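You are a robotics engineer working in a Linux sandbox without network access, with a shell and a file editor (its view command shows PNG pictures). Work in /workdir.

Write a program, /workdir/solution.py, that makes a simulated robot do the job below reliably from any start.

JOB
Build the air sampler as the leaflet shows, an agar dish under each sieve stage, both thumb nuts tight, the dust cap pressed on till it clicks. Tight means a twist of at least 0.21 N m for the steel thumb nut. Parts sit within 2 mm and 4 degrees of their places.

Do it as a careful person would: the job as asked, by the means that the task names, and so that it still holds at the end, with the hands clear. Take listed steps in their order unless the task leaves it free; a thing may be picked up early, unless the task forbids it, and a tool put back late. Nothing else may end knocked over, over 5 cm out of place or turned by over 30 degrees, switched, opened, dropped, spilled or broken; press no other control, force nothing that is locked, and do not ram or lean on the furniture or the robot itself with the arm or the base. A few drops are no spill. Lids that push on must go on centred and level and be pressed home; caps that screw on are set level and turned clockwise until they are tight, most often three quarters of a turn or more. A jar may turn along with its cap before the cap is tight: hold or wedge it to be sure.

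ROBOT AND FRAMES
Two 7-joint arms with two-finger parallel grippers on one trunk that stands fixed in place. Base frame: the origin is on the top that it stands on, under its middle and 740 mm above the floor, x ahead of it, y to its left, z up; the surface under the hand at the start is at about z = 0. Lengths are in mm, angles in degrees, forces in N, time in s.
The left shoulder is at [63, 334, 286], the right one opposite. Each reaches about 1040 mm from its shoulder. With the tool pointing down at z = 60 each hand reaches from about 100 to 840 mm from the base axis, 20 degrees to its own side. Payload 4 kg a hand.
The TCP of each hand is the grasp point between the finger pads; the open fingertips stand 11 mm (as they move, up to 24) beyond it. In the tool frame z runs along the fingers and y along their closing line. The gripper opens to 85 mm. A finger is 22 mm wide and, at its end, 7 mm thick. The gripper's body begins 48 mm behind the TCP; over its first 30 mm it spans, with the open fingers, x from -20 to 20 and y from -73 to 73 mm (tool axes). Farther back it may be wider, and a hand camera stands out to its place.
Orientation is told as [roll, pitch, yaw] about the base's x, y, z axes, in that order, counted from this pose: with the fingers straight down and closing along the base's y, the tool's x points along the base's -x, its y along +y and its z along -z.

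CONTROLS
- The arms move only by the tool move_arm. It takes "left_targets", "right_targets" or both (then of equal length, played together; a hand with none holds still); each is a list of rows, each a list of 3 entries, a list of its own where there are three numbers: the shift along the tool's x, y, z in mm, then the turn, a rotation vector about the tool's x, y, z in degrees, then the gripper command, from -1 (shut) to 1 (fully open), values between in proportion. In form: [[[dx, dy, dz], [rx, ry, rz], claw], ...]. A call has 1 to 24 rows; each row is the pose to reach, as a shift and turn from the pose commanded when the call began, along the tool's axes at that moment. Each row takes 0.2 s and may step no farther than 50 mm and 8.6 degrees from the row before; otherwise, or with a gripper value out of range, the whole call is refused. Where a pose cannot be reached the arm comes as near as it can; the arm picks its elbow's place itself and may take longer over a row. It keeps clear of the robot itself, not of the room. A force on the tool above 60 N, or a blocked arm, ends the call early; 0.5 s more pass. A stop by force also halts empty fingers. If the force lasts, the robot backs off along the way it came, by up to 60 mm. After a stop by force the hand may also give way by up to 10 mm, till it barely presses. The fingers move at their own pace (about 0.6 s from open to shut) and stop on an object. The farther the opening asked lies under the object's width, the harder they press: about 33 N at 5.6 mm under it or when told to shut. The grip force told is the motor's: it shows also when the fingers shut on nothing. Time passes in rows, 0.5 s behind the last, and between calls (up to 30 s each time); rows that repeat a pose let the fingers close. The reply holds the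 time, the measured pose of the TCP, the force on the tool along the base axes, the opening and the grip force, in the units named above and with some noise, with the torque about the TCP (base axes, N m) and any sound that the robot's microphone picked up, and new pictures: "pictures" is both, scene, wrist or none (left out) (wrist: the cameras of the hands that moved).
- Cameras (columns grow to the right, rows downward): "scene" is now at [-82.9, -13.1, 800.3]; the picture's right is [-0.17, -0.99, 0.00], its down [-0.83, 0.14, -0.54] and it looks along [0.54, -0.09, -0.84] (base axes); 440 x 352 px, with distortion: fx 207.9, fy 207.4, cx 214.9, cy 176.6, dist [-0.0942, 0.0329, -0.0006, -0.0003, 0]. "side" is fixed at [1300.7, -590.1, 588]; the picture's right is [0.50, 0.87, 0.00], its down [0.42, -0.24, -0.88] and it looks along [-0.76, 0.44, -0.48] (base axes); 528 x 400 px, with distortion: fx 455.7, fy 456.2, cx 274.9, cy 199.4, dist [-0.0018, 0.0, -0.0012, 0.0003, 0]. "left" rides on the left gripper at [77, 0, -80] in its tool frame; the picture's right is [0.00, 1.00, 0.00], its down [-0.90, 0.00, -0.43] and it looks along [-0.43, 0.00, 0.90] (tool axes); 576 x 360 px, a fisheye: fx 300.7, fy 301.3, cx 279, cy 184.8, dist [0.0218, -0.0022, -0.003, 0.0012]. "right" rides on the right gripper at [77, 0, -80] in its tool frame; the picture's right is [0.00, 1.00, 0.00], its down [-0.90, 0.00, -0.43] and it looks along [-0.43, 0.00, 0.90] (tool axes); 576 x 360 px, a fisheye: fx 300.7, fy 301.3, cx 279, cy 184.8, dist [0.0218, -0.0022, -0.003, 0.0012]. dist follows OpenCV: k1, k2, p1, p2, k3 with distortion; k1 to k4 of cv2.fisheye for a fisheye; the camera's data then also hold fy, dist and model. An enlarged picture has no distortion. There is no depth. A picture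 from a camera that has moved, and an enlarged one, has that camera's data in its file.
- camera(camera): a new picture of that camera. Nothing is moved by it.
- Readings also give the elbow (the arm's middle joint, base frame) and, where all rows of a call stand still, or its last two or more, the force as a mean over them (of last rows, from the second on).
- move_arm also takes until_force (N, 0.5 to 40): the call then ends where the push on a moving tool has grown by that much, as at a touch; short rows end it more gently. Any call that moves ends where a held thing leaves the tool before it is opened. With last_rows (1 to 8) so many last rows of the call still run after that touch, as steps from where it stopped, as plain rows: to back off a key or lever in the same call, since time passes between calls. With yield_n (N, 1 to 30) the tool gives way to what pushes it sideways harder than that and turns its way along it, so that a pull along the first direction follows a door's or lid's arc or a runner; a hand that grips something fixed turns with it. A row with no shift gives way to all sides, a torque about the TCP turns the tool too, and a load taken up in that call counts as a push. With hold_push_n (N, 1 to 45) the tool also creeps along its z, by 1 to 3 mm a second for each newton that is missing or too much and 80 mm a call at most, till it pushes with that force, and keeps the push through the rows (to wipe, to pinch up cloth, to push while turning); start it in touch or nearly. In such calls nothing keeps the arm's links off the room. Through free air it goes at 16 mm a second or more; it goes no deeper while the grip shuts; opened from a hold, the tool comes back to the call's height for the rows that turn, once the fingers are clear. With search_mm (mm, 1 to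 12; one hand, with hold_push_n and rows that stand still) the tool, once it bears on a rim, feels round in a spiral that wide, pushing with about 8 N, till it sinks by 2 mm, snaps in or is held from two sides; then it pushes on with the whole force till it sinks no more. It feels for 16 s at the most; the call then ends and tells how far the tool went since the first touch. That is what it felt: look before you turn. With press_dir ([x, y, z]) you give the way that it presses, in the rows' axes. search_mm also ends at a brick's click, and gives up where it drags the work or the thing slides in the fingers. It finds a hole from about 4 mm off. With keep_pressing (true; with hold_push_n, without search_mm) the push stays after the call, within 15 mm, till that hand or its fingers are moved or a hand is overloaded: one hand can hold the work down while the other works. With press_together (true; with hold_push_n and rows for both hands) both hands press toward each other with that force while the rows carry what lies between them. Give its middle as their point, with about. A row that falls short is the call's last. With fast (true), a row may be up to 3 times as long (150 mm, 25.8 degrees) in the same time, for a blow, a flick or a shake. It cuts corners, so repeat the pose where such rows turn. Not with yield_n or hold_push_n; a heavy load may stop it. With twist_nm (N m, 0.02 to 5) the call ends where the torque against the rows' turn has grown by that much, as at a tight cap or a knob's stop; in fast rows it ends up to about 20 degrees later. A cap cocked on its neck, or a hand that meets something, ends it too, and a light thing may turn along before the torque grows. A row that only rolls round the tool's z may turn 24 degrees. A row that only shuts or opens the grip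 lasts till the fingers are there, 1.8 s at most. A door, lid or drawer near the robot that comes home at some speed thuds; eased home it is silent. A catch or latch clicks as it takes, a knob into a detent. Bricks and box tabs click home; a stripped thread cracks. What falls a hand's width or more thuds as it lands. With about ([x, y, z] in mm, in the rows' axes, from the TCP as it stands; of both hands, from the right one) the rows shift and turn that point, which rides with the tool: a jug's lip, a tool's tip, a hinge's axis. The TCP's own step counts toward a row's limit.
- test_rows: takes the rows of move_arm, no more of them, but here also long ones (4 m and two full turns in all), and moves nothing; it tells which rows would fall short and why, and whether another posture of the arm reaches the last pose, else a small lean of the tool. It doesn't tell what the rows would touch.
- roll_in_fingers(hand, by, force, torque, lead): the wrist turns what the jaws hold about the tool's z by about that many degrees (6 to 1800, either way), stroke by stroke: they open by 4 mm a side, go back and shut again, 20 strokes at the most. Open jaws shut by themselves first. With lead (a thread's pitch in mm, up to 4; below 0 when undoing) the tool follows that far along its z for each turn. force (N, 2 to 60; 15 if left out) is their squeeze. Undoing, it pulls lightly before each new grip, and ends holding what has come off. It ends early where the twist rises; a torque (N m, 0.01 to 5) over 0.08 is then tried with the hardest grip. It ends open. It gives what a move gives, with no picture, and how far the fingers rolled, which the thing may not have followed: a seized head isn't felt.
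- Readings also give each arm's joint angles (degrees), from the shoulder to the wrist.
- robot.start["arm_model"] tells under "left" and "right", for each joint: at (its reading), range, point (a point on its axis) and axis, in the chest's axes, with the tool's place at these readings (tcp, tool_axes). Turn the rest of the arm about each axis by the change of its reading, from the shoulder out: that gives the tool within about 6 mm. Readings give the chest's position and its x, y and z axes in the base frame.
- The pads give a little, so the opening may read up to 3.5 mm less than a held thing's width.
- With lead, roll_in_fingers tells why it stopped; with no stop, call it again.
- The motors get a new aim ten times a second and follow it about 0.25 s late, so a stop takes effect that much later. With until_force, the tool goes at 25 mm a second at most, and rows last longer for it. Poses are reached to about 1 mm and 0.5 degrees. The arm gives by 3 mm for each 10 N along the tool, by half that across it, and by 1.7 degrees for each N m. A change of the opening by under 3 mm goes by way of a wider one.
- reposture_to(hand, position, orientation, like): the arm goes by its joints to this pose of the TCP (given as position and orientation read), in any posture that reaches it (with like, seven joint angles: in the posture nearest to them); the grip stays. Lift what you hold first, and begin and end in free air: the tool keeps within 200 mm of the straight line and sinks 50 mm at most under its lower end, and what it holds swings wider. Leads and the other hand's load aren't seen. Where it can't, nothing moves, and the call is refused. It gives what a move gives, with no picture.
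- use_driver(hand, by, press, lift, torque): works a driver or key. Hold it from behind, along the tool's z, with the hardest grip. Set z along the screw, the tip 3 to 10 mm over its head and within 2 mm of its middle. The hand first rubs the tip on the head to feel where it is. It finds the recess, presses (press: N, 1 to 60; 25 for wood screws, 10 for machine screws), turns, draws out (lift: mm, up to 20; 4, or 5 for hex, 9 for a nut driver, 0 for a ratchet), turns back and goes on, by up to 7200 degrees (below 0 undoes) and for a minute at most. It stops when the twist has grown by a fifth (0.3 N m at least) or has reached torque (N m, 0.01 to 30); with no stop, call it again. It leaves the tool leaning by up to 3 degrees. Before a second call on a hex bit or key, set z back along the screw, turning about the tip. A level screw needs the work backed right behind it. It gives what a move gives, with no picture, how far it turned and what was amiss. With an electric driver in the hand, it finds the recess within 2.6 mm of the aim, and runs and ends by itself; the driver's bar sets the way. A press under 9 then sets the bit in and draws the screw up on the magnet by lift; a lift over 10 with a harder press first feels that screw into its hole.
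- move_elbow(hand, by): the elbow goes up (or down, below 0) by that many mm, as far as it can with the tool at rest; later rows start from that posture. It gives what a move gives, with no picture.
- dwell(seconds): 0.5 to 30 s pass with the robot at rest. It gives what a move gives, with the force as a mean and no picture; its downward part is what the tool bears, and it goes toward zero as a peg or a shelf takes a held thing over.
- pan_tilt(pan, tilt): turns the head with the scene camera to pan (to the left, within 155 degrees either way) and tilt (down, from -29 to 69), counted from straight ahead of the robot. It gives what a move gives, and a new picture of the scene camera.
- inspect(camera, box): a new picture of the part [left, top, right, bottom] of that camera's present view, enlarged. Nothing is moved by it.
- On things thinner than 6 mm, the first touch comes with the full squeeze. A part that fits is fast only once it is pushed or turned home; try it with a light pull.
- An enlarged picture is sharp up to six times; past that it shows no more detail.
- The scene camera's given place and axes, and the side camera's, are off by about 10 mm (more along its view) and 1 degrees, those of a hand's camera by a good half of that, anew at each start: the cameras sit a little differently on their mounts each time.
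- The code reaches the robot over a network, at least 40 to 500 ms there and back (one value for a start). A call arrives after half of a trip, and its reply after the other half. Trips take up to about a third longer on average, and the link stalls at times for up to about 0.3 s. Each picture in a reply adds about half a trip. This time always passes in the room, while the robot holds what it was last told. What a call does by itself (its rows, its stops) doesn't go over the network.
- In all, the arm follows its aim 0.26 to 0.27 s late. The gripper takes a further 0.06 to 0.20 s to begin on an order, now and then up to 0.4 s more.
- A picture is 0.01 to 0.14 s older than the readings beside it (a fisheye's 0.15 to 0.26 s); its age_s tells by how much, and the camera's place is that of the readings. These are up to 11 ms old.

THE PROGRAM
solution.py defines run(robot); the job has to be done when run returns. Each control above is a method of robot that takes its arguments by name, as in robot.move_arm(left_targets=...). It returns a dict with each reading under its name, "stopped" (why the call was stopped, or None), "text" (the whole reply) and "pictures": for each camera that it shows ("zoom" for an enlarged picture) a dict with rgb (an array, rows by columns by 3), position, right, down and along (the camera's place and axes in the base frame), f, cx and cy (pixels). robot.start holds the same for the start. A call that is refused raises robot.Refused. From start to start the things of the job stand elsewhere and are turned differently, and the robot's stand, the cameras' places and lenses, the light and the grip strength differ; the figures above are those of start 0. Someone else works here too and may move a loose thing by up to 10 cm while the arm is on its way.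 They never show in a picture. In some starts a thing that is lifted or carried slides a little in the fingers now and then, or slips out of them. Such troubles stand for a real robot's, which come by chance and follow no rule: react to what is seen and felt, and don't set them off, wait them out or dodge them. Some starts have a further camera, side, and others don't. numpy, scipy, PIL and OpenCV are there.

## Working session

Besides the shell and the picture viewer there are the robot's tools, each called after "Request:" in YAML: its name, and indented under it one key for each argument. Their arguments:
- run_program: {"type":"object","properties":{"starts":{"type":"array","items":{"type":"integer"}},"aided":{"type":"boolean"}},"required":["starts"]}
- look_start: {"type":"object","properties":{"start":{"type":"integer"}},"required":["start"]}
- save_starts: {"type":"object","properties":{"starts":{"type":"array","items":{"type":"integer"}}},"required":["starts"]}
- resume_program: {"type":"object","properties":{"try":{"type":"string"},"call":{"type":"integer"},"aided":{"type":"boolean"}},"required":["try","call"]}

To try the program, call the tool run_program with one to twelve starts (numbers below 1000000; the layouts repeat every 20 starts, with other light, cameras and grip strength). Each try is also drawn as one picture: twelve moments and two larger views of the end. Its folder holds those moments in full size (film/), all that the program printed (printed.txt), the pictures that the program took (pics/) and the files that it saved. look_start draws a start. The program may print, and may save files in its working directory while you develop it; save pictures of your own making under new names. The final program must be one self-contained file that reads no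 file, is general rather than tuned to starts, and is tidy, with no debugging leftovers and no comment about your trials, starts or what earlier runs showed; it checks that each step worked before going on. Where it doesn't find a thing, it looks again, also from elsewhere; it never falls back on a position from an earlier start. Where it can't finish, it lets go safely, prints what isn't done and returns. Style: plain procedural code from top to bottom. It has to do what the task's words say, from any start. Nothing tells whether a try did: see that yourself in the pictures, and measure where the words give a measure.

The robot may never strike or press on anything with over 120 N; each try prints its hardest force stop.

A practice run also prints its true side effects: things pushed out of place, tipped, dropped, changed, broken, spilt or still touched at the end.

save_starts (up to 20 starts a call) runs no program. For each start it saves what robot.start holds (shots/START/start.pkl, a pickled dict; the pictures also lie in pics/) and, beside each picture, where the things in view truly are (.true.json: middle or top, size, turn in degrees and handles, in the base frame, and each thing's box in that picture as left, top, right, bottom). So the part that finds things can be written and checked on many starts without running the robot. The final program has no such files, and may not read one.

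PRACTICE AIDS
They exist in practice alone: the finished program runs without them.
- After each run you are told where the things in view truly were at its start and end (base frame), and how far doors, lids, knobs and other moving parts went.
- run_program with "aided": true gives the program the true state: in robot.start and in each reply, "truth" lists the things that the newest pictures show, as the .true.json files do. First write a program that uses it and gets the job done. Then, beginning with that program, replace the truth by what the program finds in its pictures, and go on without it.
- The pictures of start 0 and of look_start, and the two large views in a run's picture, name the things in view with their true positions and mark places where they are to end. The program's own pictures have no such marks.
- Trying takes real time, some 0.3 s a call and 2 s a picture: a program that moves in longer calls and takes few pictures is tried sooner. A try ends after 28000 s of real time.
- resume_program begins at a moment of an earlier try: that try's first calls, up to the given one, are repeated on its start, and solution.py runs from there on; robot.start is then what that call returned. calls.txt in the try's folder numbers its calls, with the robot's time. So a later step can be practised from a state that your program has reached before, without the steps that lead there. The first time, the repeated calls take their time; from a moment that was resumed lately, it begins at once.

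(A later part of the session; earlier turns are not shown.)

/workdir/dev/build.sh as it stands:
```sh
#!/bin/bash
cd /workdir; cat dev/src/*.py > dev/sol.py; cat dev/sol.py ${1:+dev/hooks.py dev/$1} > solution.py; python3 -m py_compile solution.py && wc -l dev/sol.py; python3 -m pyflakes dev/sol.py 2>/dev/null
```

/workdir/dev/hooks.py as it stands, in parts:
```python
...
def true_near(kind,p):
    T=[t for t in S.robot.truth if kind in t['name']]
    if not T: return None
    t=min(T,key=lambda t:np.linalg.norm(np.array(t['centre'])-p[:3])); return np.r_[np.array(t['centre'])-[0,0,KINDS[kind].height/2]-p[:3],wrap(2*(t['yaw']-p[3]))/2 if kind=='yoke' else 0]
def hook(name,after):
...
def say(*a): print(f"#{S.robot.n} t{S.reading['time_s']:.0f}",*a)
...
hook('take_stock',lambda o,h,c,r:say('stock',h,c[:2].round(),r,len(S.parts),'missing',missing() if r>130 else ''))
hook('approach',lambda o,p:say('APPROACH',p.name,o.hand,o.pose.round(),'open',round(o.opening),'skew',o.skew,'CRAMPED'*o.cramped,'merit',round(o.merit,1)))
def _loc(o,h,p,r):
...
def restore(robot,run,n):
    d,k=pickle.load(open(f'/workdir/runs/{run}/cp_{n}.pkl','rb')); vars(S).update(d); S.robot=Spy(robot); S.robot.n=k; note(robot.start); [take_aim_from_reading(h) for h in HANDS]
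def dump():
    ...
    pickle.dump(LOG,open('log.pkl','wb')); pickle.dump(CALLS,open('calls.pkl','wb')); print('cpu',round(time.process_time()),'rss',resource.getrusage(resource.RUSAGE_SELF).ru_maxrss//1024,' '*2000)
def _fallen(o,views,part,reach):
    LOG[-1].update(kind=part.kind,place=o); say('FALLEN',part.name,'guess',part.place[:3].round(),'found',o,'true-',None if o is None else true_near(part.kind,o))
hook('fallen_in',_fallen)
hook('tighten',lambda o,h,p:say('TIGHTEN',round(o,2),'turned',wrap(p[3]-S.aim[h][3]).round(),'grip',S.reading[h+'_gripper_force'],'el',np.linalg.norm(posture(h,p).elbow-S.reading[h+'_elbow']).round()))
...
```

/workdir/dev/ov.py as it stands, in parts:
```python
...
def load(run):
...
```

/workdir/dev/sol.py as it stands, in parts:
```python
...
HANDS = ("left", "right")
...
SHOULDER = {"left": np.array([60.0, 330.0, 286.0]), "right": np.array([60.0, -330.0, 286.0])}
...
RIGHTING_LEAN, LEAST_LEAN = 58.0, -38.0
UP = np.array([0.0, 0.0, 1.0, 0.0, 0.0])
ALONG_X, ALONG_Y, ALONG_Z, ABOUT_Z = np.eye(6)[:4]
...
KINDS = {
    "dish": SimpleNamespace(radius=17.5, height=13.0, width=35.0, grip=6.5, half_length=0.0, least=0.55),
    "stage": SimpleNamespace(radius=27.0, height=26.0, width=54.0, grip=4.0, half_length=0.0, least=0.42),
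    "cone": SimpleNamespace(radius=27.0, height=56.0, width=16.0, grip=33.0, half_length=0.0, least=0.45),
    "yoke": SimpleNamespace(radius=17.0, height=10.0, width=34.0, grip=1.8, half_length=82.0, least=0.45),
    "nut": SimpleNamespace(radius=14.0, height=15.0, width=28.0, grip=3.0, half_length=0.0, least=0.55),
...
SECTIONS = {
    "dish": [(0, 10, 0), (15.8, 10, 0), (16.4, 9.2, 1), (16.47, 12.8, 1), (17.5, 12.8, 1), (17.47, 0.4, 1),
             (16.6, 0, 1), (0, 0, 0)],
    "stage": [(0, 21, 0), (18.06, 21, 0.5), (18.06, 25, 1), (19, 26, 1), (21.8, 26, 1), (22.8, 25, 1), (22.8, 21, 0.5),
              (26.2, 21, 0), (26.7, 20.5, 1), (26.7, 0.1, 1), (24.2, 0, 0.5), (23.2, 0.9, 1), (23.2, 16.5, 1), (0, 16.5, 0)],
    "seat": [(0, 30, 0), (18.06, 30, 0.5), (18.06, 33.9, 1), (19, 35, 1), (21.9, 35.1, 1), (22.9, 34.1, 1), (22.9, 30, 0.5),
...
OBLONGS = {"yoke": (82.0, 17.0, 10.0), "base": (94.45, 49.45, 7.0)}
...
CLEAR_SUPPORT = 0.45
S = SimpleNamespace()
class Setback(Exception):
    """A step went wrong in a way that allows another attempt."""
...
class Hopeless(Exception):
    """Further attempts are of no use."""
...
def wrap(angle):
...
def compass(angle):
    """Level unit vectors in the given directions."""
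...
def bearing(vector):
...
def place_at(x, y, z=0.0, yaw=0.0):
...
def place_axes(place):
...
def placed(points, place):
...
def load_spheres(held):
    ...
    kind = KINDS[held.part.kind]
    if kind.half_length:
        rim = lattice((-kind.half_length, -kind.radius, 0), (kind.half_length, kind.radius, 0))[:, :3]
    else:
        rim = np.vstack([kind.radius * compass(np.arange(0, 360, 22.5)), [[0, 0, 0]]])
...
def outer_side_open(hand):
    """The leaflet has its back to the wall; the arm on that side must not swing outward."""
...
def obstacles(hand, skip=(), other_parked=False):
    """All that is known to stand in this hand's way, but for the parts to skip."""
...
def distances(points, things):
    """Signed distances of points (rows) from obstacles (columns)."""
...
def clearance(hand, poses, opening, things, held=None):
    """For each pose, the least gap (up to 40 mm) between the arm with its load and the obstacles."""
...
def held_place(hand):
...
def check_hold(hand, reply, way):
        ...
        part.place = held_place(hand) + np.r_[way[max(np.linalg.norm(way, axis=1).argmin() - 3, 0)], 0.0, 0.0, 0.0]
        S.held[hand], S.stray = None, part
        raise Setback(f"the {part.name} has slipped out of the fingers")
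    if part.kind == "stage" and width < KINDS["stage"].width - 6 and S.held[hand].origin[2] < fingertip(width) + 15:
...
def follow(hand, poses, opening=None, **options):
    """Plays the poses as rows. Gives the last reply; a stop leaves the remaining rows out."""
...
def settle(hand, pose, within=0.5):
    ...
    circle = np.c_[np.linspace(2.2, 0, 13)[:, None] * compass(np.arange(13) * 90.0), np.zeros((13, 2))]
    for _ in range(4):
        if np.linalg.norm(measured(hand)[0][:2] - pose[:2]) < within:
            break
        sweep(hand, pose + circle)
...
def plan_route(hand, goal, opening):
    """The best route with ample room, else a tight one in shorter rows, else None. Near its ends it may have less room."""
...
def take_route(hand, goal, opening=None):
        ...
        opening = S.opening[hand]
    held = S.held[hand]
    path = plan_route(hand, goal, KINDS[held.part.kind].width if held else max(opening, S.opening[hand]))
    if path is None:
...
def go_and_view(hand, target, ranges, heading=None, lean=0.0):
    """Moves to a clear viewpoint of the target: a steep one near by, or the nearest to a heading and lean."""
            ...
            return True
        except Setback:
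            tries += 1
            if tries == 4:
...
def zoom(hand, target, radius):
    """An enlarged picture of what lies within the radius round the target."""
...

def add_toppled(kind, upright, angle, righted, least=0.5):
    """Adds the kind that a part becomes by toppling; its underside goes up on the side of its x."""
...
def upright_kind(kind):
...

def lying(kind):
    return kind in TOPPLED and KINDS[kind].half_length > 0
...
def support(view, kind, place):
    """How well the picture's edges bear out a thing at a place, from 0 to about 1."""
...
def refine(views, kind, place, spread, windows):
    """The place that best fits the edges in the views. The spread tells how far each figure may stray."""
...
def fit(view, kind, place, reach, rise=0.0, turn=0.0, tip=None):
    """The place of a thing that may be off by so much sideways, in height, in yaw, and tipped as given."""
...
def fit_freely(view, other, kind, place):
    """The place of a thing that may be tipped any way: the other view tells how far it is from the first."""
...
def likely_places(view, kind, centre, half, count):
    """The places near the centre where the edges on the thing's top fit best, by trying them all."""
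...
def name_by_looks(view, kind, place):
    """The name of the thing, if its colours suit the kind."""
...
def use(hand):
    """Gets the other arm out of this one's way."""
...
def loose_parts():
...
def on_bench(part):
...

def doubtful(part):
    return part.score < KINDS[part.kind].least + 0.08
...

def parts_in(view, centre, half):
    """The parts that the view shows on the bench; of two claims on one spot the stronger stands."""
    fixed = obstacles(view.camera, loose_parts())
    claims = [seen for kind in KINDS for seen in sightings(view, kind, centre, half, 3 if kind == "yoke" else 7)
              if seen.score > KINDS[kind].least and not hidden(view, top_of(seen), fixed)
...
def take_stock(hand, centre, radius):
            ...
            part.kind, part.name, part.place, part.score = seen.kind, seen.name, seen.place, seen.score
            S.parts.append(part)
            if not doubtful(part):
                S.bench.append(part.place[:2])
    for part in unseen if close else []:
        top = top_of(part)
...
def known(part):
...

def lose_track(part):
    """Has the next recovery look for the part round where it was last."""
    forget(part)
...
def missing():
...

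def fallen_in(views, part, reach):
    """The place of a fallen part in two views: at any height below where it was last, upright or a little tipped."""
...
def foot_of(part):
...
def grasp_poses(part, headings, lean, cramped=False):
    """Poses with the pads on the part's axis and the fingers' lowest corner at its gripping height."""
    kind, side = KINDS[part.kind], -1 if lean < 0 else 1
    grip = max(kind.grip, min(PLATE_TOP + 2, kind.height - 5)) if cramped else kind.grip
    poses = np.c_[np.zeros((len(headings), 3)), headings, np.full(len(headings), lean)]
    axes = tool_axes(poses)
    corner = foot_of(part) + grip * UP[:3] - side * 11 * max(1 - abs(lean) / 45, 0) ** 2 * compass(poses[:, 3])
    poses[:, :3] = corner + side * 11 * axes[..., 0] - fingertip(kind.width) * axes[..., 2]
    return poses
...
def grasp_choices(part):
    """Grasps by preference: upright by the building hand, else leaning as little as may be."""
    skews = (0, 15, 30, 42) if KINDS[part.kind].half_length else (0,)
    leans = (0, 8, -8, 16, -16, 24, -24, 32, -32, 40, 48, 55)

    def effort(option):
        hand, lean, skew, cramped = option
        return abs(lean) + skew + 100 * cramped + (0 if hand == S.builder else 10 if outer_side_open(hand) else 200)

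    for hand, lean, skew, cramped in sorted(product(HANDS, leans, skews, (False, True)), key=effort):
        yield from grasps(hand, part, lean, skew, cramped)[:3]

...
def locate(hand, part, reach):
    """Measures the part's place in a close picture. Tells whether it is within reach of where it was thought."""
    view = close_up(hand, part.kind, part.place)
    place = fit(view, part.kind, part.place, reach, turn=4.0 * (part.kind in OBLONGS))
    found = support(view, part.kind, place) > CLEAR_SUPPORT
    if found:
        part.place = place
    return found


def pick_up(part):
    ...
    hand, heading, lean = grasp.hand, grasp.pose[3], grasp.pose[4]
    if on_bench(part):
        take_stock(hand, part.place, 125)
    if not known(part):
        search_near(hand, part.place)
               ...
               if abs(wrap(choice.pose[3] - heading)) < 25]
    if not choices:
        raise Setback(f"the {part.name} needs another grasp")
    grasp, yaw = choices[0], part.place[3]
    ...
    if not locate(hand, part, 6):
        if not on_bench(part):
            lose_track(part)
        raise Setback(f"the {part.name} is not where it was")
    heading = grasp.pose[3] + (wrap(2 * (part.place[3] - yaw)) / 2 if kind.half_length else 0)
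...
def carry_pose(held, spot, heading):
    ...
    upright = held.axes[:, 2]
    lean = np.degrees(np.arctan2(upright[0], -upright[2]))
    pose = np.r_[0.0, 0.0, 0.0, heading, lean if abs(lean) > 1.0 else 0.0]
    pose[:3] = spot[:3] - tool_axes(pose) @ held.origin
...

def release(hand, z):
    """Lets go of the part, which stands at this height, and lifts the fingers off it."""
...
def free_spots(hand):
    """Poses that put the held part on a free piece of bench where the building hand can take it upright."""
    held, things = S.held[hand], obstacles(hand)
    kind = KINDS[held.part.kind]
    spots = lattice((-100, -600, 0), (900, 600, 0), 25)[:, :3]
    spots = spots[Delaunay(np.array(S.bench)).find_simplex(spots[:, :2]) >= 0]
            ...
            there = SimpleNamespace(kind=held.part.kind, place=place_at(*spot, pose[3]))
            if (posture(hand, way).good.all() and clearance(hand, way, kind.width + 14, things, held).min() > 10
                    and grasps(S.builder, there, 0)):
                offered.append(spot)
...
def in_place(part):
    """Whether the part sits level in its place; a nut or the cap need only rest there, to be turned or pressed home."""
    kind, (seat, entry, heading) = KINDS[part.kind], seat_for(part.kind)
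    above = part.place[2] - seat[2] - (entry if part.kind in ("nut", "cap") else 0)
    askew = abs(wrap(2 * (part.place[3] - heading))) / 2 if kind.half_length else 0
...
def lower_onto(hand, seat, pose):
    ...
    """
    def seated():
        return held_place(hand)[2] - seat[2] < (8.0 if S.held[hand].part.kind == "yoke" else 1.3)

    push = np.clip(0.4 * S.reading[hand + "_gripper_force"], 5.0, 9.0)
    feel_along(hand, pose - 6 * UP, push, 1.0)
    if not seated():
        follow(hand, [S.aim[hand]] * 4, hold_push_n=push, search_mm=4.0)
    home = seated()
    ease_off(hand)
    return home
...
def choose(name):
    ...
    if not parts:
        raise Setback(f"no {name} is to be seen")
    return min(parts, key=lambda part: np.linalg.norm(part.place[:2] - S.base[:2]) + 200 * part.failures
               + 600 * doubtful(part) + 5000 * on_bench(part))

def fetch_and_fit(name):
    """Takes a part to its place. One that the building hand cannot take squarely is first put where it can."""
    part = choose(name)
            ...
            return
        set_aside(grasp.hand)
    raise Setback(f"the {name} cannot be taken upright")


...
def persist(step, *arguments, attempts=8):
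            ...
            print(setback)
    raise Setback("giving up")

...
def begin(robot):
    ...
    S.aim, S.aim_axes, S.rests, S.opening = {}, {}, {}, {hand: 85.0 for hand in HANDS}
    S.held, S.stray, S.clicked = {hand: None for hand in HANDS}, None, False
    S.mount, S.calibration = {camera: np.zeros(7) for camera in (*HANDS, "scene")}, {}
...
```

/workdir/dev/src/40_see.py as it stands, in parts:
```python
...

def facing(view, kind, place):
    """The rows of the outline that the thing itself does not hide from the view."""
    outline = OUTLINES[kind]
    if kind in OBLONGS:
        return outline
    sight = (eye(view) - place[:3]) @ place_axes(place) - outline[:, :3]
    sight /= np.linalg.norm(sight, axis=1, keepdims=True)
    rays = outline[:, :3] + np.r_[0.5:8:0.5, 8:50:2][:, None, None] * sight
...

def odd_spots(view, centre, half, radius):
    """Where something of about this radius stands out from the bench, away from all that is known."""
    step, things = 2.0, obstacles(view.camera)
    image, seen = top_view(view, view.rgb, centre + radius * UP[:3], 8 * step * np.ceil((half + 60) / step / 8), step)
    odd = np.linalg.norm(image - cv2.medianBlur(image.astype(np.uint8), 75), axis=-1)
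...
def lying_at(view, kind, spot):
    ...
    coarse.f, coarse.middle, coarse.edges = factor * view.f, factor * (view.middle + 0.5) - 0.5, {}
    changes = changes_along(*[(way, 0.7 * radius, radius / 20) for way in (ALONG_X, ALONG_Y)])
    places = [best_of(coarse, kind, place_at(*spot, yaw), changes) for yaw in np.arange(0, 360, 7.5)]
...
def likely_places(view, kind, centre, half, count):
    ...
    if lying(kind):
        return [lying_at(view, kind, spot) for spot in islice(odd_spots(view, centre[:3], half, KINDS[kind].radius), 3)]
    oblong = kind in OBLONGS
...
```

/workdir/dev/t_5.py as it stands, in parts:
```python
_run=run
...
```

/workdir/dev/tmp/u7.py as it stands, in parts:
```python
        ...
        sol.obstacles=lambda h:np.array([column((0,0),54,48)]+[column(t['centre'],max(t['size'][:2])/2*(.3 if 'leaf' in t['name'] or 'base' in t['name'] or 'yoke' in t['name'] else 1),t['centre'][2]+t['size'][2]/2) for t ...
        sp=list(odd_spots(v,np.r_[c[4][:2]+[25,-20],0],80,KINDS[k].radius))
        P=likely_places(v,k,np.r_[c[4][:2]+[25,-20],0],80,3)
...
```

View /workdir/dev/a.png

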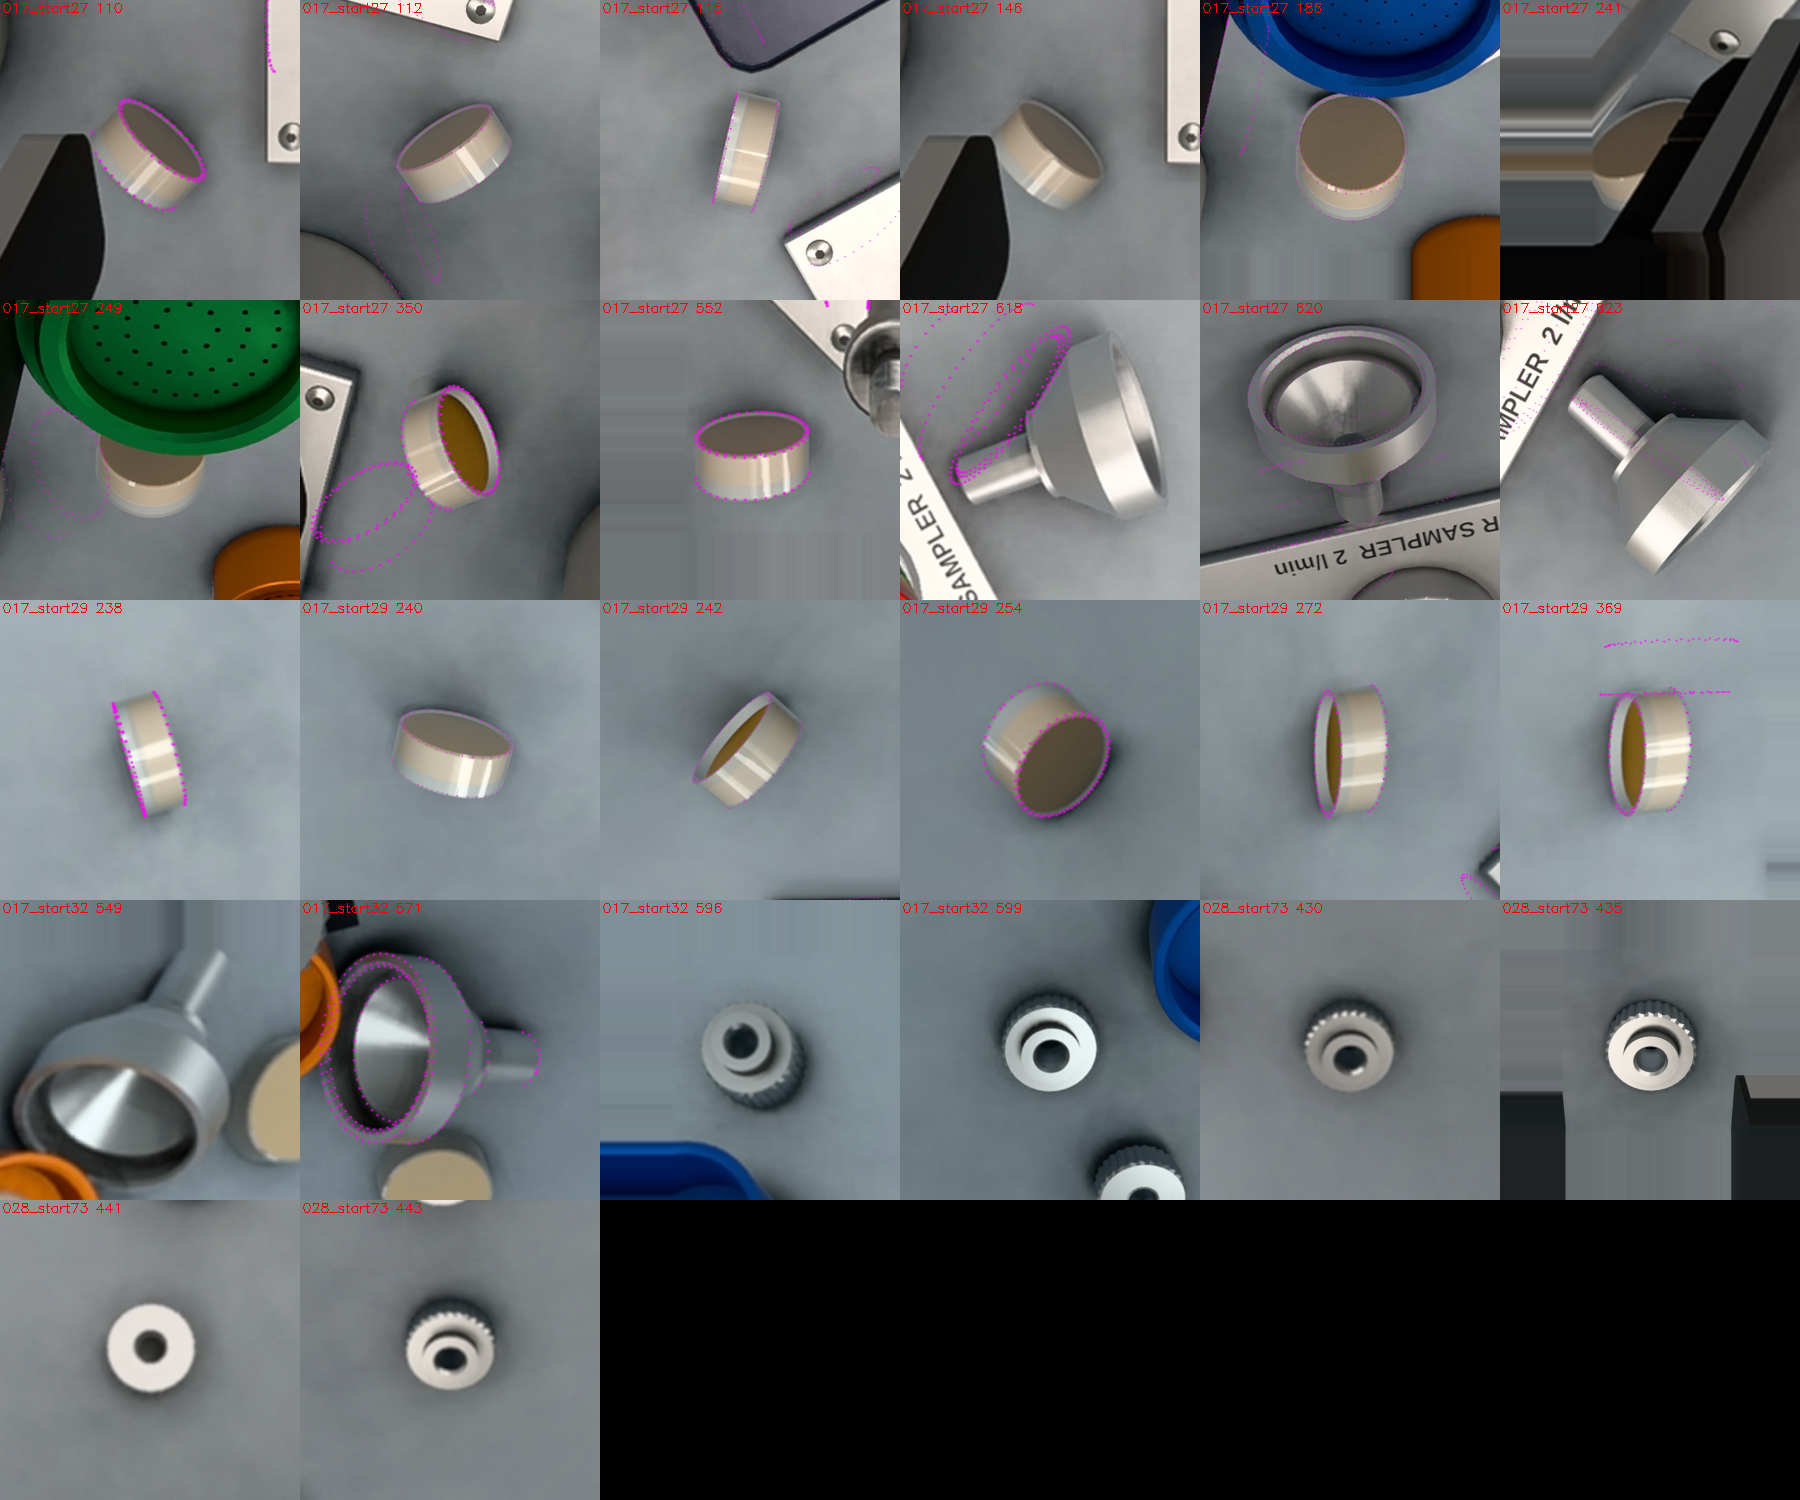

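```bash
cd /workdir/dev; cat > tmp/ed4.py <<'E'
from edit import *
sub(V,'''def facing(view, kind, place):
    """The rows of the outline that the thing itself does not hide from the view."""
    outline = OUTLINES[kind]
    if kind in OBLONGS:
        return outline
    sight = (eye(view) - place[:3]) @ place_axes(place) - outline[:, :3]
''','''def flanks(kind, seen_from):
    """The straight lines along which a lying part's walls turn away from the eye."""
    lie, rows = TOPPLED[kind], []
    seen_from, section = (seen_from - lie.origin) @ lie.axes, np.array(SECTIONS[lie.upright])
    for (radius, z, _), (next_radius, next_z, _) in zip(section, section[1:]):
        if z - next_z > 6:
            slope = (next_radius - radius) / (next_z - z)
            cosine = (radius + slope * (seen_from[2] - z)) / np.hypot(*seen_from[:2])
            for out in compass(bearing(seen_from) + np.array([1, -1]) * np.degrees(np.arccos(np.clip(cosine, -1, 1)))):
                ends = lie.origin + np.array([radius * out + z * UP[:3], next_radius * out + next_z * UP[:3]]) @ lie.axes.T
                along = (ends[1] - ends[0]) / np.linalg.norm(ends[1] - ends[0])
                rows += [[*point, *along, 3.0] for point in np.linspace(*ends, int((z - next_z) / 1.5))]
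    return rows


def facing(view, kind, place):
    """The rows of the outline that the thing itself does not hide from the view."""
    outline, seen_from = OUTLINES[kind], (eye(view) - place[:3]) @ place_axes(place)
    if kind in OBLONGS:
        return outline
    if lying(kind):
        outline = np.vstack([outline, flanks(kind, seen_from)])
    sight = seen_from - outline[:, :3]
''')
sub(V,'''def odd_spots(view, centre, half, radius):
    """Where something of about this radius stands out from the bench, away from all that is known."""
    step, things = 2.0, obstacles(view.camera)
''','''def odd_spots(view, kind, centre, half):
    """Where something of about this kind's size stands out from the bench, away from all that is known."""
    step, radius, things = 2.0, KINDS[kind].radius, obstacles(view.camera)
''')
sub(V,'''changes_along(*[(way, 0.7 * radius, radius / 20) for way in (ALONG_X, ALONG_Y)])''','''changes_along(*[(way, 0.7 * max(radius, KINDS[kind].half_length), radius / 20) for way in (ALONG_X, ALONG_Y)])''')
sub(V,'''odd_spots(view, centre[:3], half, KINDS[kind].radius)''','''odd_spots(view, kind, centre[:3], half)''')
E
python3 tmp/ed4.py && ./build.sh t_5.py; sed -i 's/sp=list(odd_spots(v,np.r_\[c\[4\]\[:2\]+\[25,-20\],0\],80,KINDS\[k\].radius))/sp=list(odd_spots(v,k,np.r_[c[4][:2]+[25,-20],0],80))/; s/if kind==.nut. and/if 0 and/' tmp/u7.py; time timeout 400 python3 tmp/u7.py
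```

```text
1865 dev/sol.py
017_start27 110 lying dish 1.9 [101. -39.  18.] spots [[57.0, 32.0], [-1.0, -2.0]] [([45.0, 26.6], 181, 0.19, None), ([-0.6, -1.2], 227, 0.52, 'dish')] 3.0
017_start27 112 lying dish 4.0 [101. -39.  18.] spots [[49.0, 18.0], [-37.0, 16.0], [1.0, 2.0]] [([47.2, 12.9], 177, 0.24, None), ([-29.9, 21.0], 46, 0.14, None), ([-0.8, -1.3], 226, 0.68, 'dish')] 4.6
017_start27 115 lying dish 4.0 [101. -39.  18.] spots [[47.0, 18.0], [-39.0, 22.0], [-3.0, 0.0]] [([39.3, 11.9], 0, 0.28, None), ([-38.8, 13.3], 91, 0.2, None), ([-0.7, -1.4], 47, 0.54, 'dish')] 3.8
017_start27 146 lying dish 1.9 [101. -39.  18.] spots [[61.0, 48.0], [101.0, 48.0], [83.0, 12.0]] [([71.5, 56.1], 245, 0.25, None), ([102.6, 60.0], 124, 0.25, None), ([84.3, 14.3], -4, 0.52, None)] 4.4
017_start27 186 lying dish 3.5 [101. -39.  18.] spots [[33.0, -26.0], [-13.0, 34.0], [-13.0, -16.0]] [([44.7, -40.1], 157, 0.33, None), ([-8.6, 43.7], 306, 0.28, 'dish'), ([-1.1, -1.7], 46, 0.55, 'dish')] 3.7
017_start27 241 lying dish 1.8 [101. -39.  18.] spots [] [] 0.0
017_start27 249 lying dish 3.2 [101. -39.  18.] spots [[-39.0, -2.0], [29.0, -44.0], [15.0, -100.0]] [([-32.2, 11.8], 59, 0.19, None), ([40.3, -48.5], 156, 0.41, None), ([17.4, -99.9], 337, 0.39, None)] 3.7
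017_start27 350 lying dish 1.9 [101. -39.  18.] spots [[7.0, 44.0], [1.0, 4.0]] [([16.3, 37.3], 272, 0.19, None), ([-0.3, -1.1], 226, 0.62, 'dish')] 2.4
017_start27 552 lying dish 1.8 [101. -39.  18.] spots [[59.0, 38.0], [3.0, 0.0]] [([66.0, 22.5], 312, 0.38, None), ([-0.4, -1.3], 46, 0.56, 'dish')] 2.7
017_start27 618 lying cone 1.9 [269.  55.  18.] spots [[-3.0, 14.0]] [([19.4, -2.7], -7, 0.53, 'cone')] 3.1
017_start27 620 lying cone 4.0 [269.  55.  18.] spots [[-35.0, 38.0], [19.0, -8.0], [-25.0, -14.0]] [([-52.1, 37.6], 105, 0.21, 'cone'), ([19.8, -2.8], -7, 0.55, 'cone'), ([-52.6, 16.6], 241, 0.19, 'cone')] 10.3
017_start27 623 lying cone 4.0 [269.  55.  18.] spots [[-35.0, 18.0], [-3.0, 18.0]] [([-51.0, 15.3], -5, 0.17, 'cone'), ([19.4, -3.1], 353, 0.54, 'cone')] 7.4
017_start29 238 lying dish 1.8 [449. -69.  18.] spots [[35.0, -86.0], [-3.0, -2.0]] [([21.7, -74.7], 270, 0.28, None), ([-1.2, -0.2], 316, 0.55, 'dish')] 2.9
017_start29 240 lying dish 4.0 [449. -69.  18.] spots [[7.0, -4.0], [23.0, -70.0]] [([-0.9, -0.3], 136, 0.57, 'dish'), ([27.0, -71.3], 270, 0.48, None)] 1.9
017_start29 242 lying dish 4.0 [449. -69.  18.] spots [[41.0, -70.0], [-5.0, 12.0]] [([37.9, -81.3], 180, 0.18, None), ([-1.1, -0.1], 316, 0.59, 'dish')] 2.5
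017_start29 254 lying dish 1.8 [449. -69.  18.] spots [[41.0, -92.0], [3.0, -4.0]] [([27.2, -103.1], 76, 0.41, None), ([-0.7, -0.5], 317, 0.55, 'dish')] 3.2
017_start29 272 lying dish 2.6 [449. -69.  18.] spots [[-5.0, 2.0], [5.0, -62.0]] [([-1.2, -0.1], 316, 0.55, 'dish'), ([3.6, -76.3], 174, 0.18, None)] 2.4
017_start29 369 lying dish 2.5 [449. -69.  18.] spots [[-5.0, 4.0], [29.0, 28.0]] [([-1.4, 0.1], 316, 0.58, 'dish'), ([17.3, 13.3], 41, 0.08, None)] 2.4
017_start32 549 lying cone 1.3 [ 653. -324.   18.] spots [] [] 0.0
017_start32 571 lying cone 2.0 [ 653. -324.   18.] spots [[-15.0, 28.0]] [([-16.8, 10.5], 147, 0.53, 'cone')] 3.9
real	1m10.900s
user	2m3.147s
sys	0m0.538s
```

```bash
cd /workdir/dev; cat > tmp/ed5.py <<'E'
from edit import *
sub(V,'def add_toppled(kind, upright, angle, righted, least=0.5):','def add_toppled(kind, upright, angle, righted, least=0.42):')
sub(V,'''def lying(kind):''','''def lies_of(kind):
    """The kinds that a part of this kind may be after a fall, the upright one first."""
    return [upright_kind(kind)] + [other for other in TOPPLED if upright_kind(other) == upright_kind(kind)]


def lying(kind):''')
sub(M,'''plan_route(hand, goal, KINDS[held.part.kind].width if held else max(opening, S.opening[hand]))''',
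 '''plan_route(hand, goal, S.reading[hand + "_gripper_width"] if S.held[hand] else max(opening, S.opening[hand]))''')
sub(M,'''    held = S.held[hand]
    path = plan_route''','''    path = plan_route''')
# stock
sub(K,'''def doubtful(part):''','''def standing(part):
    return on_bench(part) and part.kind not in TOPPLED


def doubtful(part):''')
sub(K,'''def parts_in(view, centre, half):
    """The parts that the view shows on the bench; of two claims on one spot the stronger stands."""
    fixed = obstacles(view.camera, loose_parts())
    claims = [seen for kind in KINDS for seen''','''def kinds_sought():
    """A part is sought upturned once one of its kind has fallen, and lying only while that one is missing."""
    return [kind for kind in KINDS if kind not in TOPPLED or any(
        upright_kind(part.kind) == upright_kind(kind) and (part.name in missing() or not lying(kind)) for part in S.fallen)]


def parts_in(view, centre, half):
    """The parts that the view shows on the bench; of two claims on one spot the stronger stands."""
    fixed = obstacles(view.camera, loose_parts())
    claims = [seen for kind in kinds_sought() for seen''')
s=open('/workdir/dev/src/50_stock.py').read()
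a=s.index('def fallen_in(')
s=s[:a]+'''def fallen_in(views, part, kind):
    """How well two views show a fallen part as this kind, and where: at any height below its last place, level or a little tipped."""
    size, things = KINDS[kind], obstacles(views[0].camera, [part])
    twins = [other.place for other in S.parts if other.name == part.name]

    def plausible(view, place):
        rim = placed(np.array([0.0, 0.7 * size.radius, size.height]), place)
        under, top = distances(np.array([place[:3], rim]), things).min(1)
        borne = min(place[2], under - max(size.radius, size.half_length)) < 6
        new = all(np.linalg.norm(place[:3] - twin[:3]) > 18 for twin in twins)
        return borne and top > -2 and place[2] > -4 and new and name_by_looks(view, kind, place) == part.name

    found = [(0.0, None)]
    for view, other in (views, views[::-1]):
        claims = [place for z in ([0.0] if lying(kind) else np.arange(0.1, part.place[2] + 8, 8))
                  for place in likely_places(view, kind, np.r_[part.place[:2], z], 80.0, 3) if plausible(view, place)]
        for place in sorted(claims, key=lambda claim: -support(view, kind, claim))[:4]:
            place = refine(views, kind, place, (2, 2, 0, 3, 0, 0), (1.5, 1.0)) if lying(kind) else fit_freely(view, other, kind, place)
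            found.append((plausible(view, place) * np.mean([support(either, kind, place) for either in views]), place))
    score, place = max(found, key=lambda claim: claim[0])
    return SimpleNamespace(kind=kind, place=place, score=score, margin=score - size.least)


def find_stray():
    """Looks from two sides for the part that has fallen: right under where it was, lower down, then farther afield."""
    part = S.stray
    S.fallen.append(part)
    hand = min(S.calibration, key=lambda hand: np.linalg.norm(S.aim[hand][:3] - part.place[:3]))
    outward, size = bearing(part.place[:3] - SHOULDER[hand]), max(KINDS[part.kind].half_length, 30.0)
    use(hand)
    for z in sorted({max(part.place[2] - 25, 0.0), 0.0}, reverse=True):
        spot = np.r_[part.place[:2], z]
        views = [zoom(hand, spot, 70 + size) for turn in (-65, 65)
                 if go_and_view(hand, spot, (240, 290, 350), outward + turn)]
        if len(views) < 2:
            continue
        S.stray = None
        seen = max((fallen_in(views, part, kind) for kind in lies_of(part.kind)), key=lambda claim: claim.margin)
        if seen.margin > 0.05:
            flat = seen.place[2] < 2.5 and np.hypot(*seen.place[4:]) < 4
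            part.kind, part.place = seen.kind, place_at(*seen.place[:2], yaw=seen.place[3]) if flat else seen.place
            S.parts.append(part)
            return
        S.stray = part
    S.stray = None
    search_near(hand, part.place)


'''
open('/workdir/dev/src/50_stock.py','w').write(s)
sub(K,'''        S.stray = None
        seen = max(''','''        seen = max(''')
sub(K,'''            S.parts.append(part)
            return
        S.stray = part
''','''            S.parts, S.stray = S.parts + [part], None
            return
''')
sub(V,'''KINDS[kind].radius, obstacles(view.camera)
''','''KINDS[kind].radius, obstacles(view.camera, [S.stray])
''')
# handling
sub(N,'''    corner = foot_of(part) + grip * UP[:3] - side * 11 * max(1 - abs(lean) / 45, 0) ** 2 * compass(poses[:, 3])
''','''    ahead = -side * 11 * max(1 - abs(lean) / 45, 0) ** 2
    if lean == RIGHTING_LEAN:
        ahead = min(TOPPLED[part.kind].front - 2.5, 11) - 22 * np.cos(np.radians(lean))
    corner = foot_of(part) + grip * UP[:3] + ahead * compass(poses[:, 3])
''')
sub(N,'''    """Poses with the pads on the part's axis and the fingers' lowest corner at its gripping height."""
''','''    """Poses with the pads on the part's axis and the fingers' lowest corner at its gripping height.

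    To right a part, the fingers also keep behind its far side, on which it is to be set down.
    """
''')
sub(N,'''    if kind.half_length:
        headings = part.place[3] + np.unique([skew, -skew, 180 + skew, 180 - skew])
''','''    if kind.half_length:
        headings = part.place[3] + np.unique([0] if lying(part.kind) else [skew, -skew, 180 + skew, 180 - skew])
''')
sub(N,'''    """Grasps by preference: upright by the building hand, else leaning as little as may be."""
    skews = (0, 15, 30, 42) if KINDS[part.kind].half_length else (0,)
    leans = (0, 8, -8, 16, -16, 24, -24, 32, -32, 40, 48, 55)

    def effort(option):
        hand, lean, skew, cramped = option
        return abs(lean) + skew + 100 * cramped + (0 if hand == S.builder else 10 if outer_side_open(hand) else 200)

    for hand, lean, skew, cramped in sorted(product(HANDS, leans, skews, (False, True)), key=effort):
''','''    """Grasps by preference: one that rights a toppled part, upright by the building hand, else leaning as little as may be."""
    skews = (0, 15, 30, 42) if part.kind == "yoke" else (0,)
    options = list(product(HANDS, (0, 8, -8, 16, -16, 24, -24, 32, -32, 40, 48, 55), skews, (False, True)))
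    if part.kind in TOPPLED and on_bench(part):
        options += [(hand, RIGHTING_LEAN, 0, False) for hand in HANDS]

    def effort(option):
        hand, lean, skew, cramped = option
        awkward = -20 if lean == RIGHTING_LEAN else abs(lean) + skew + 100 * cramped
        return awkward + (0 if hand == S.builder else 10 if outer_side_open(hand) else 200)

    for hand, lean, skew, cramped in sorted(options, key=effort):
''')
sub(N,'''    view = close_up(hand, part.kind, part.place)
    place = fit(view, part.kind, part.place, reach, turn=4.0 * (part.kind in OBLONGS))
    found = support(view, part.kind, place) > CLEAR_SUPPORT
    if found:
        part.place = place
    return found
''','''    view, upturned = close_up(hand, part.kind, part.place), "upturned " + part.kind
    place = fit(view, part.kind, part.place, reach, turn=4.0 * (KINDS[part.kind].half_length > 0))
    score = support(view, part.kind, place)
    if upturned in kinds_sought() and name_by_looks(view, upturned, place):
        if support(view, upturned, fit(view, upturned, place, 2.5)) - KINDS[upturned].least > score - KINDS[part.kind].least:
            return False
    found = score > CLEAR_SUPPORT - 0.1 * (part.kind in TOPPLED)
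    if found:
        part.place = place
    return found
''')
sub(N,'''    if on_bench(part):
        take_stock(hand, part.place, 125)
''','''    if standing(part):
        take_stock(hand, part.place, 125)
''')
sub(N,'''    if not choices:
        raise''','''    if not choices or KINDS[part.kind] is not kind:
        raise''')
sub(N,'''        if not on_bench(part):
            lose_track(part)
''','''        lose_track(part)
''')
sub(N,'''    lean = np.degrees(np.arctan2(upright[0], -upright[2]))
''','''    lean = max(np.degrees(np.arctan2(upright[0], -upright[2])), LEAST_LEAN)
''')
sub(N,'''def release(hand, z):''','''def tip_forward(held):
    """Has a toppled part carried, and so set down, a quarter turn nearer to upright."""
    lie = TOPPLED[held.part.kind]
    held.part.kind, held.origin, held.axes = lie.righted, held.origin + held.axes @ lie.origin, held.axes @ lie.axes
    if lie.righted in TOPPLED:
        held.axes = held.axes @ TOPPLED[lie.righted].axes.T
        held.origin = held.origin - held.axes @ TOPPLED[lie.righted].origin


def release(hand, z):''')
sub(N,'''    """Poses that put the held part on a free piece of bench where the building hand can take it upright."""
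    held, things = S.held[hand], obstacles(hand)
    kind = KINDS[held.part.kind]
''','''    """Free spots on the bench for the held part, with headings, from which it can be taken upright or be righted."""
    held, things = S.held[hand], obstacles(hand)
    kind, opening = KINDS[held.part.kind], S.reading[hand + "_gripper_width"] + 14
    takers, lean = ({S.builder, hand}, RIGHTING_LEAN) if held.part.kind in TOPPLED else ({S.builder}, 0)
''')
sub(N,'''clearance(hand, way, kind.width + 14, things, held).min() > 10
                    and grasps(S.builder, there, 0)):''','''clearance(hand, way, opening, things, held).min() > 10
                    and any(grasps(taker, there, lean) for taker in takers)):''')
# build
sub(B,'''    kind, (seat, entry, heading) = KINDS[part.kind], seat_for(part.kind)
''','''    if part.kind in TOPPLED:
        return False
    kind, (seat, entry, heading) = KINDS[part.kind], seat_for(part.kind)
''')
sub(B,'''    def seated():
        return held_place(hand)[2] - seat[2] < (8.0 if S.held[hand].part.kind == "yoke" else 1.3)

''','')
sub(B,'''    if not seated():
        follow(hand, [S.aim[hand]] * 4, hold_push_n=push, search_mm=4.0)
    home = seated()
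''','''    bound = S.held[hand].part.kind == "yoke"
    if held_place(hand)[2] - seat[2] > (4.0 if bound else 1.3):
        follow(hand, [S.aim[hand]] * 4, hold_push_n=push, search_mm=4.0)
    home = held_place(hand)[2] - seat[2] < (8.0 if bound else 1.3)
''')
sub(B,'''        raise Setback(f"no {name} is to be seen")''','''        raise Hopeless(f"no {name} is to be seen")''')
sub(B,'5000 * on_bench(part))','5000 * standing(part))')
sub(B,'''    """Takes a part to its place. One that the building hand cannot take squarely is first put where it can."""''',
'''    """Takes a part to its place. One that is toppled, or that the building hand cannot take squarely, is first put right."""''')
sub(B,'''    for _ in range(4):
        level = on_bench(part)
''','''    for _ in range(7):
        level = standing(part)
''')
sub(B,'''            return
        set_aside(grasp.hand)
''','''            return
        if grasp.pose[4] == RIGHTING_LEAN:
            tip_forward(S.held[grasp.hand])
        set_aside(grasp.hand)
''')
sub(R,'''    raise Setback("giving up")''','''    raise Hopeless("too many setbacks")''')
sub(R,'''    except Setback:
        print("Not done:", ", ".join(step[0] for step in work))''','''    except Hopeless as reason:
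        print(f"Not done ({reason}):", ", ".join(step[0] for step in work))''')
sub(R,'''    except Setback:
        print("Not done: park the hands")''','''    except Hopeless:
        print("Not done: park the hands")''')
sub(R,'''S.held, S.stray, S.clicked = {hand: None for hand in HANDS}, None, False''','''S.held, S.stray, S.fallen, S.clicked = {hand: None for hand in HANDS}, None, [], False''')
E
python3 tmp/ed5.py && python3 - <<'E'
s=open('/workdir/dev/hooks.py').read()
a=s.index('def _fallen'); b=s.index("hook('fallen_in'")
s=s[:a]+'''def _fallen(o,views,part,kind):
    say('FALLEN',part.name,'guess',part.place[:3].round(),kind,'found',o.place,'score',round(o.score,2),'margin',round(o.margin,2),'true-',None if o.place is None else true_near(kind,o.place))
'''+s[b:]
s=s.replace("T=[t for t in S.robot.truth if kind in t['name']]","T=[t for t in S.robot.truth if upright_kind(kind) in t['name']]")
s=s.replace("wrap(2*(t['yaw']-p[3]))/2 if kind=='yoke' else 0]","wrap(2*(t['yaw']-p[3]))/2 if kind=='yoke' else t.get('tilt',0)]")
s=s.replace("say('APPROACH',p.name,","say('APPROACH',p.name,p.kind*(p.kind in TOPPLED),")
s=s.replace("vars(S).update(d); S.robot=Spy","S.fallen=[]; vars(S).update(d); S.robot=Spy")
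open('/workdir/dev/hooks.py','w').write(s)
E
./build.sh t_5.py; python3 tmp/names.py; cat > tmp/u8.py <<'E'
from cp import *
import sol
for run,n,pairs in (('028_start53',107,((109,111),(113,115))),('028_start73',428,((430,432),)),('028_start63',613,((619,621),(624,626))),('028_start78',327,((329,331),)),('025_start22',None,None)):
    L=load(run)
    if n is None:
        ns=[l['n'] for l in L if l['why']=='find_stray']; pairs=list(zip(ns[::2],ns[1::2]))[:2]; n=max(int(f.split('cp_')[1][:-4]) for f in glob.glob(f'/workdir/runs/{run}/cp_*') if int(f.split('cp_')[1][:-4])<ns[0])
    cp(run,n); S.fallen=[]; part=S.stray
    for pr in pairs:
        views=[l['v'] for l in L if l['n'] in pr]
        for k in lies_of(part.kind):
            t=time.time(); o=fallen_in(views,part,k); print(run,pr,k,o.place,round(o.score,2),round(o.margin,2),round(time.time()-t,1))
E
time timeout 500 python3 tmp/u8.py
```

```text
1908 dev/sol.py
undefined set()
unused {'run'}
028_start53 (109, 111) stage None 0.0 -0.42 10.3
028_start53 (109, 111) lying stage None 0.0 -0.42 0.0
028_start53 (109, 111) upturned stage None 0.0 -0.46 3.2
028_start53 (113, 115) stage None 0.0 -0.42 11.2
028_start53 (113, 115) lying stage None 0.0 -0.42 3.3
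028_start53 (113, 115) upturned stage None 0.0 -0.46 3.4
028_start73 (430, 432) nut [303.76 -23.68  -1.42   0.    -8.96   5.8 ] 0.64 0.09 5.4
028_start73 (430, 432) lying nut [306.94 -26.33   0.   269.98   0.     0.  ] 0.24 -0.18 2.8
028_start73 (430, 432) upturned nut [304.98 -21.44  -0.1    0.     0.22   0.13] 0.6 0.1 6.3
028_start63 (619, 621) cap None 0.0 -0.5 3.3
028_start63 (619, 621) lying cap [611.94 -85.75   0.    25.33   0.     0.  ] 0.45 0.03 5.3
028_start63 (619, 621) upturned cap [607.31 -88.24   1.42   0.    -6.65  11.89] 0.84 0.34 2.6
028_start63 (624, 626) cap None 0.0 -0.5 4.0
028_start63 (624, 626) lying cap [613.41 -87.4    0.   169.15   0.     0.  ] 0.32 -0.1 6.9
028_start63 (624, 626) upturned cap [609.85 -87.01  -0.89   0.    -0.62   1.31] 0.76 0.26 2.6
028_start78 (329, 331) yoke [184.17 -48.82 171.22  90.23  -0.19  -0.54] 0.57 0.12 61.3
025_start22 (113, 115) nut [ 300.08 -174.98    2.82    0.     -8.72    4.34] 0.07 -0.48 5.4
025_start22 (113, 115) lying nut [ 322.39 -149.47    0.     59.69    0.      0.  ] 0.02 -0.4 1.6
025_start22 (113, 115) upturned nut [ 302.68 -214.42   22.66    0.     -4.85   -9.99] 0.59 0.09 7.6
025_start22 (117, 119) nut [ 304.76 -211.8    22.91    0.      4.66  -17.47] 0.56 0.01 4.3
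025_start22 (117, 119) lying nut [ 344.99 -167.29    0.     73.5     0.      0.  ] 0.01 -0.41 1.0
025_start22 (117, 119) upturned nut [ 302.65 -214.13   23.22    0.     -4.64   -9.88] 0.56 0.06 7.9Traceback (most recent call last):
  File "/workdir/dev/tmp/ed5.py", line 222, in <module>
    sub(R,'''    raise Setback("giving up")''','''    raise Hopeless("too many setbacks")''')
    ~~~^^^^^^^^^^^^^^^^^^^^^^^^^^^^^^^^^^^^^^^^^^^^^^^^^^^^^^^^^^^^^^^^^^^^^^^^^^^^^^^^^^^^^^
  File "/workdir/dev/tmp/edit.py", line 2, in sub
    f='/workdir/dev/src/'+f; s=open(f).read(); assert s.count(a)>=1,(f,a); open(f,'w').write(s.replace(a,b,n))
                                                      ^^^^^^^^^^^^^
AssertionError: ('/workdir/dev/src/90_run.py', '    raise Setback("giving up")')

real	2m59.340s
user	3m16.946s
sys	0m7.210s
```

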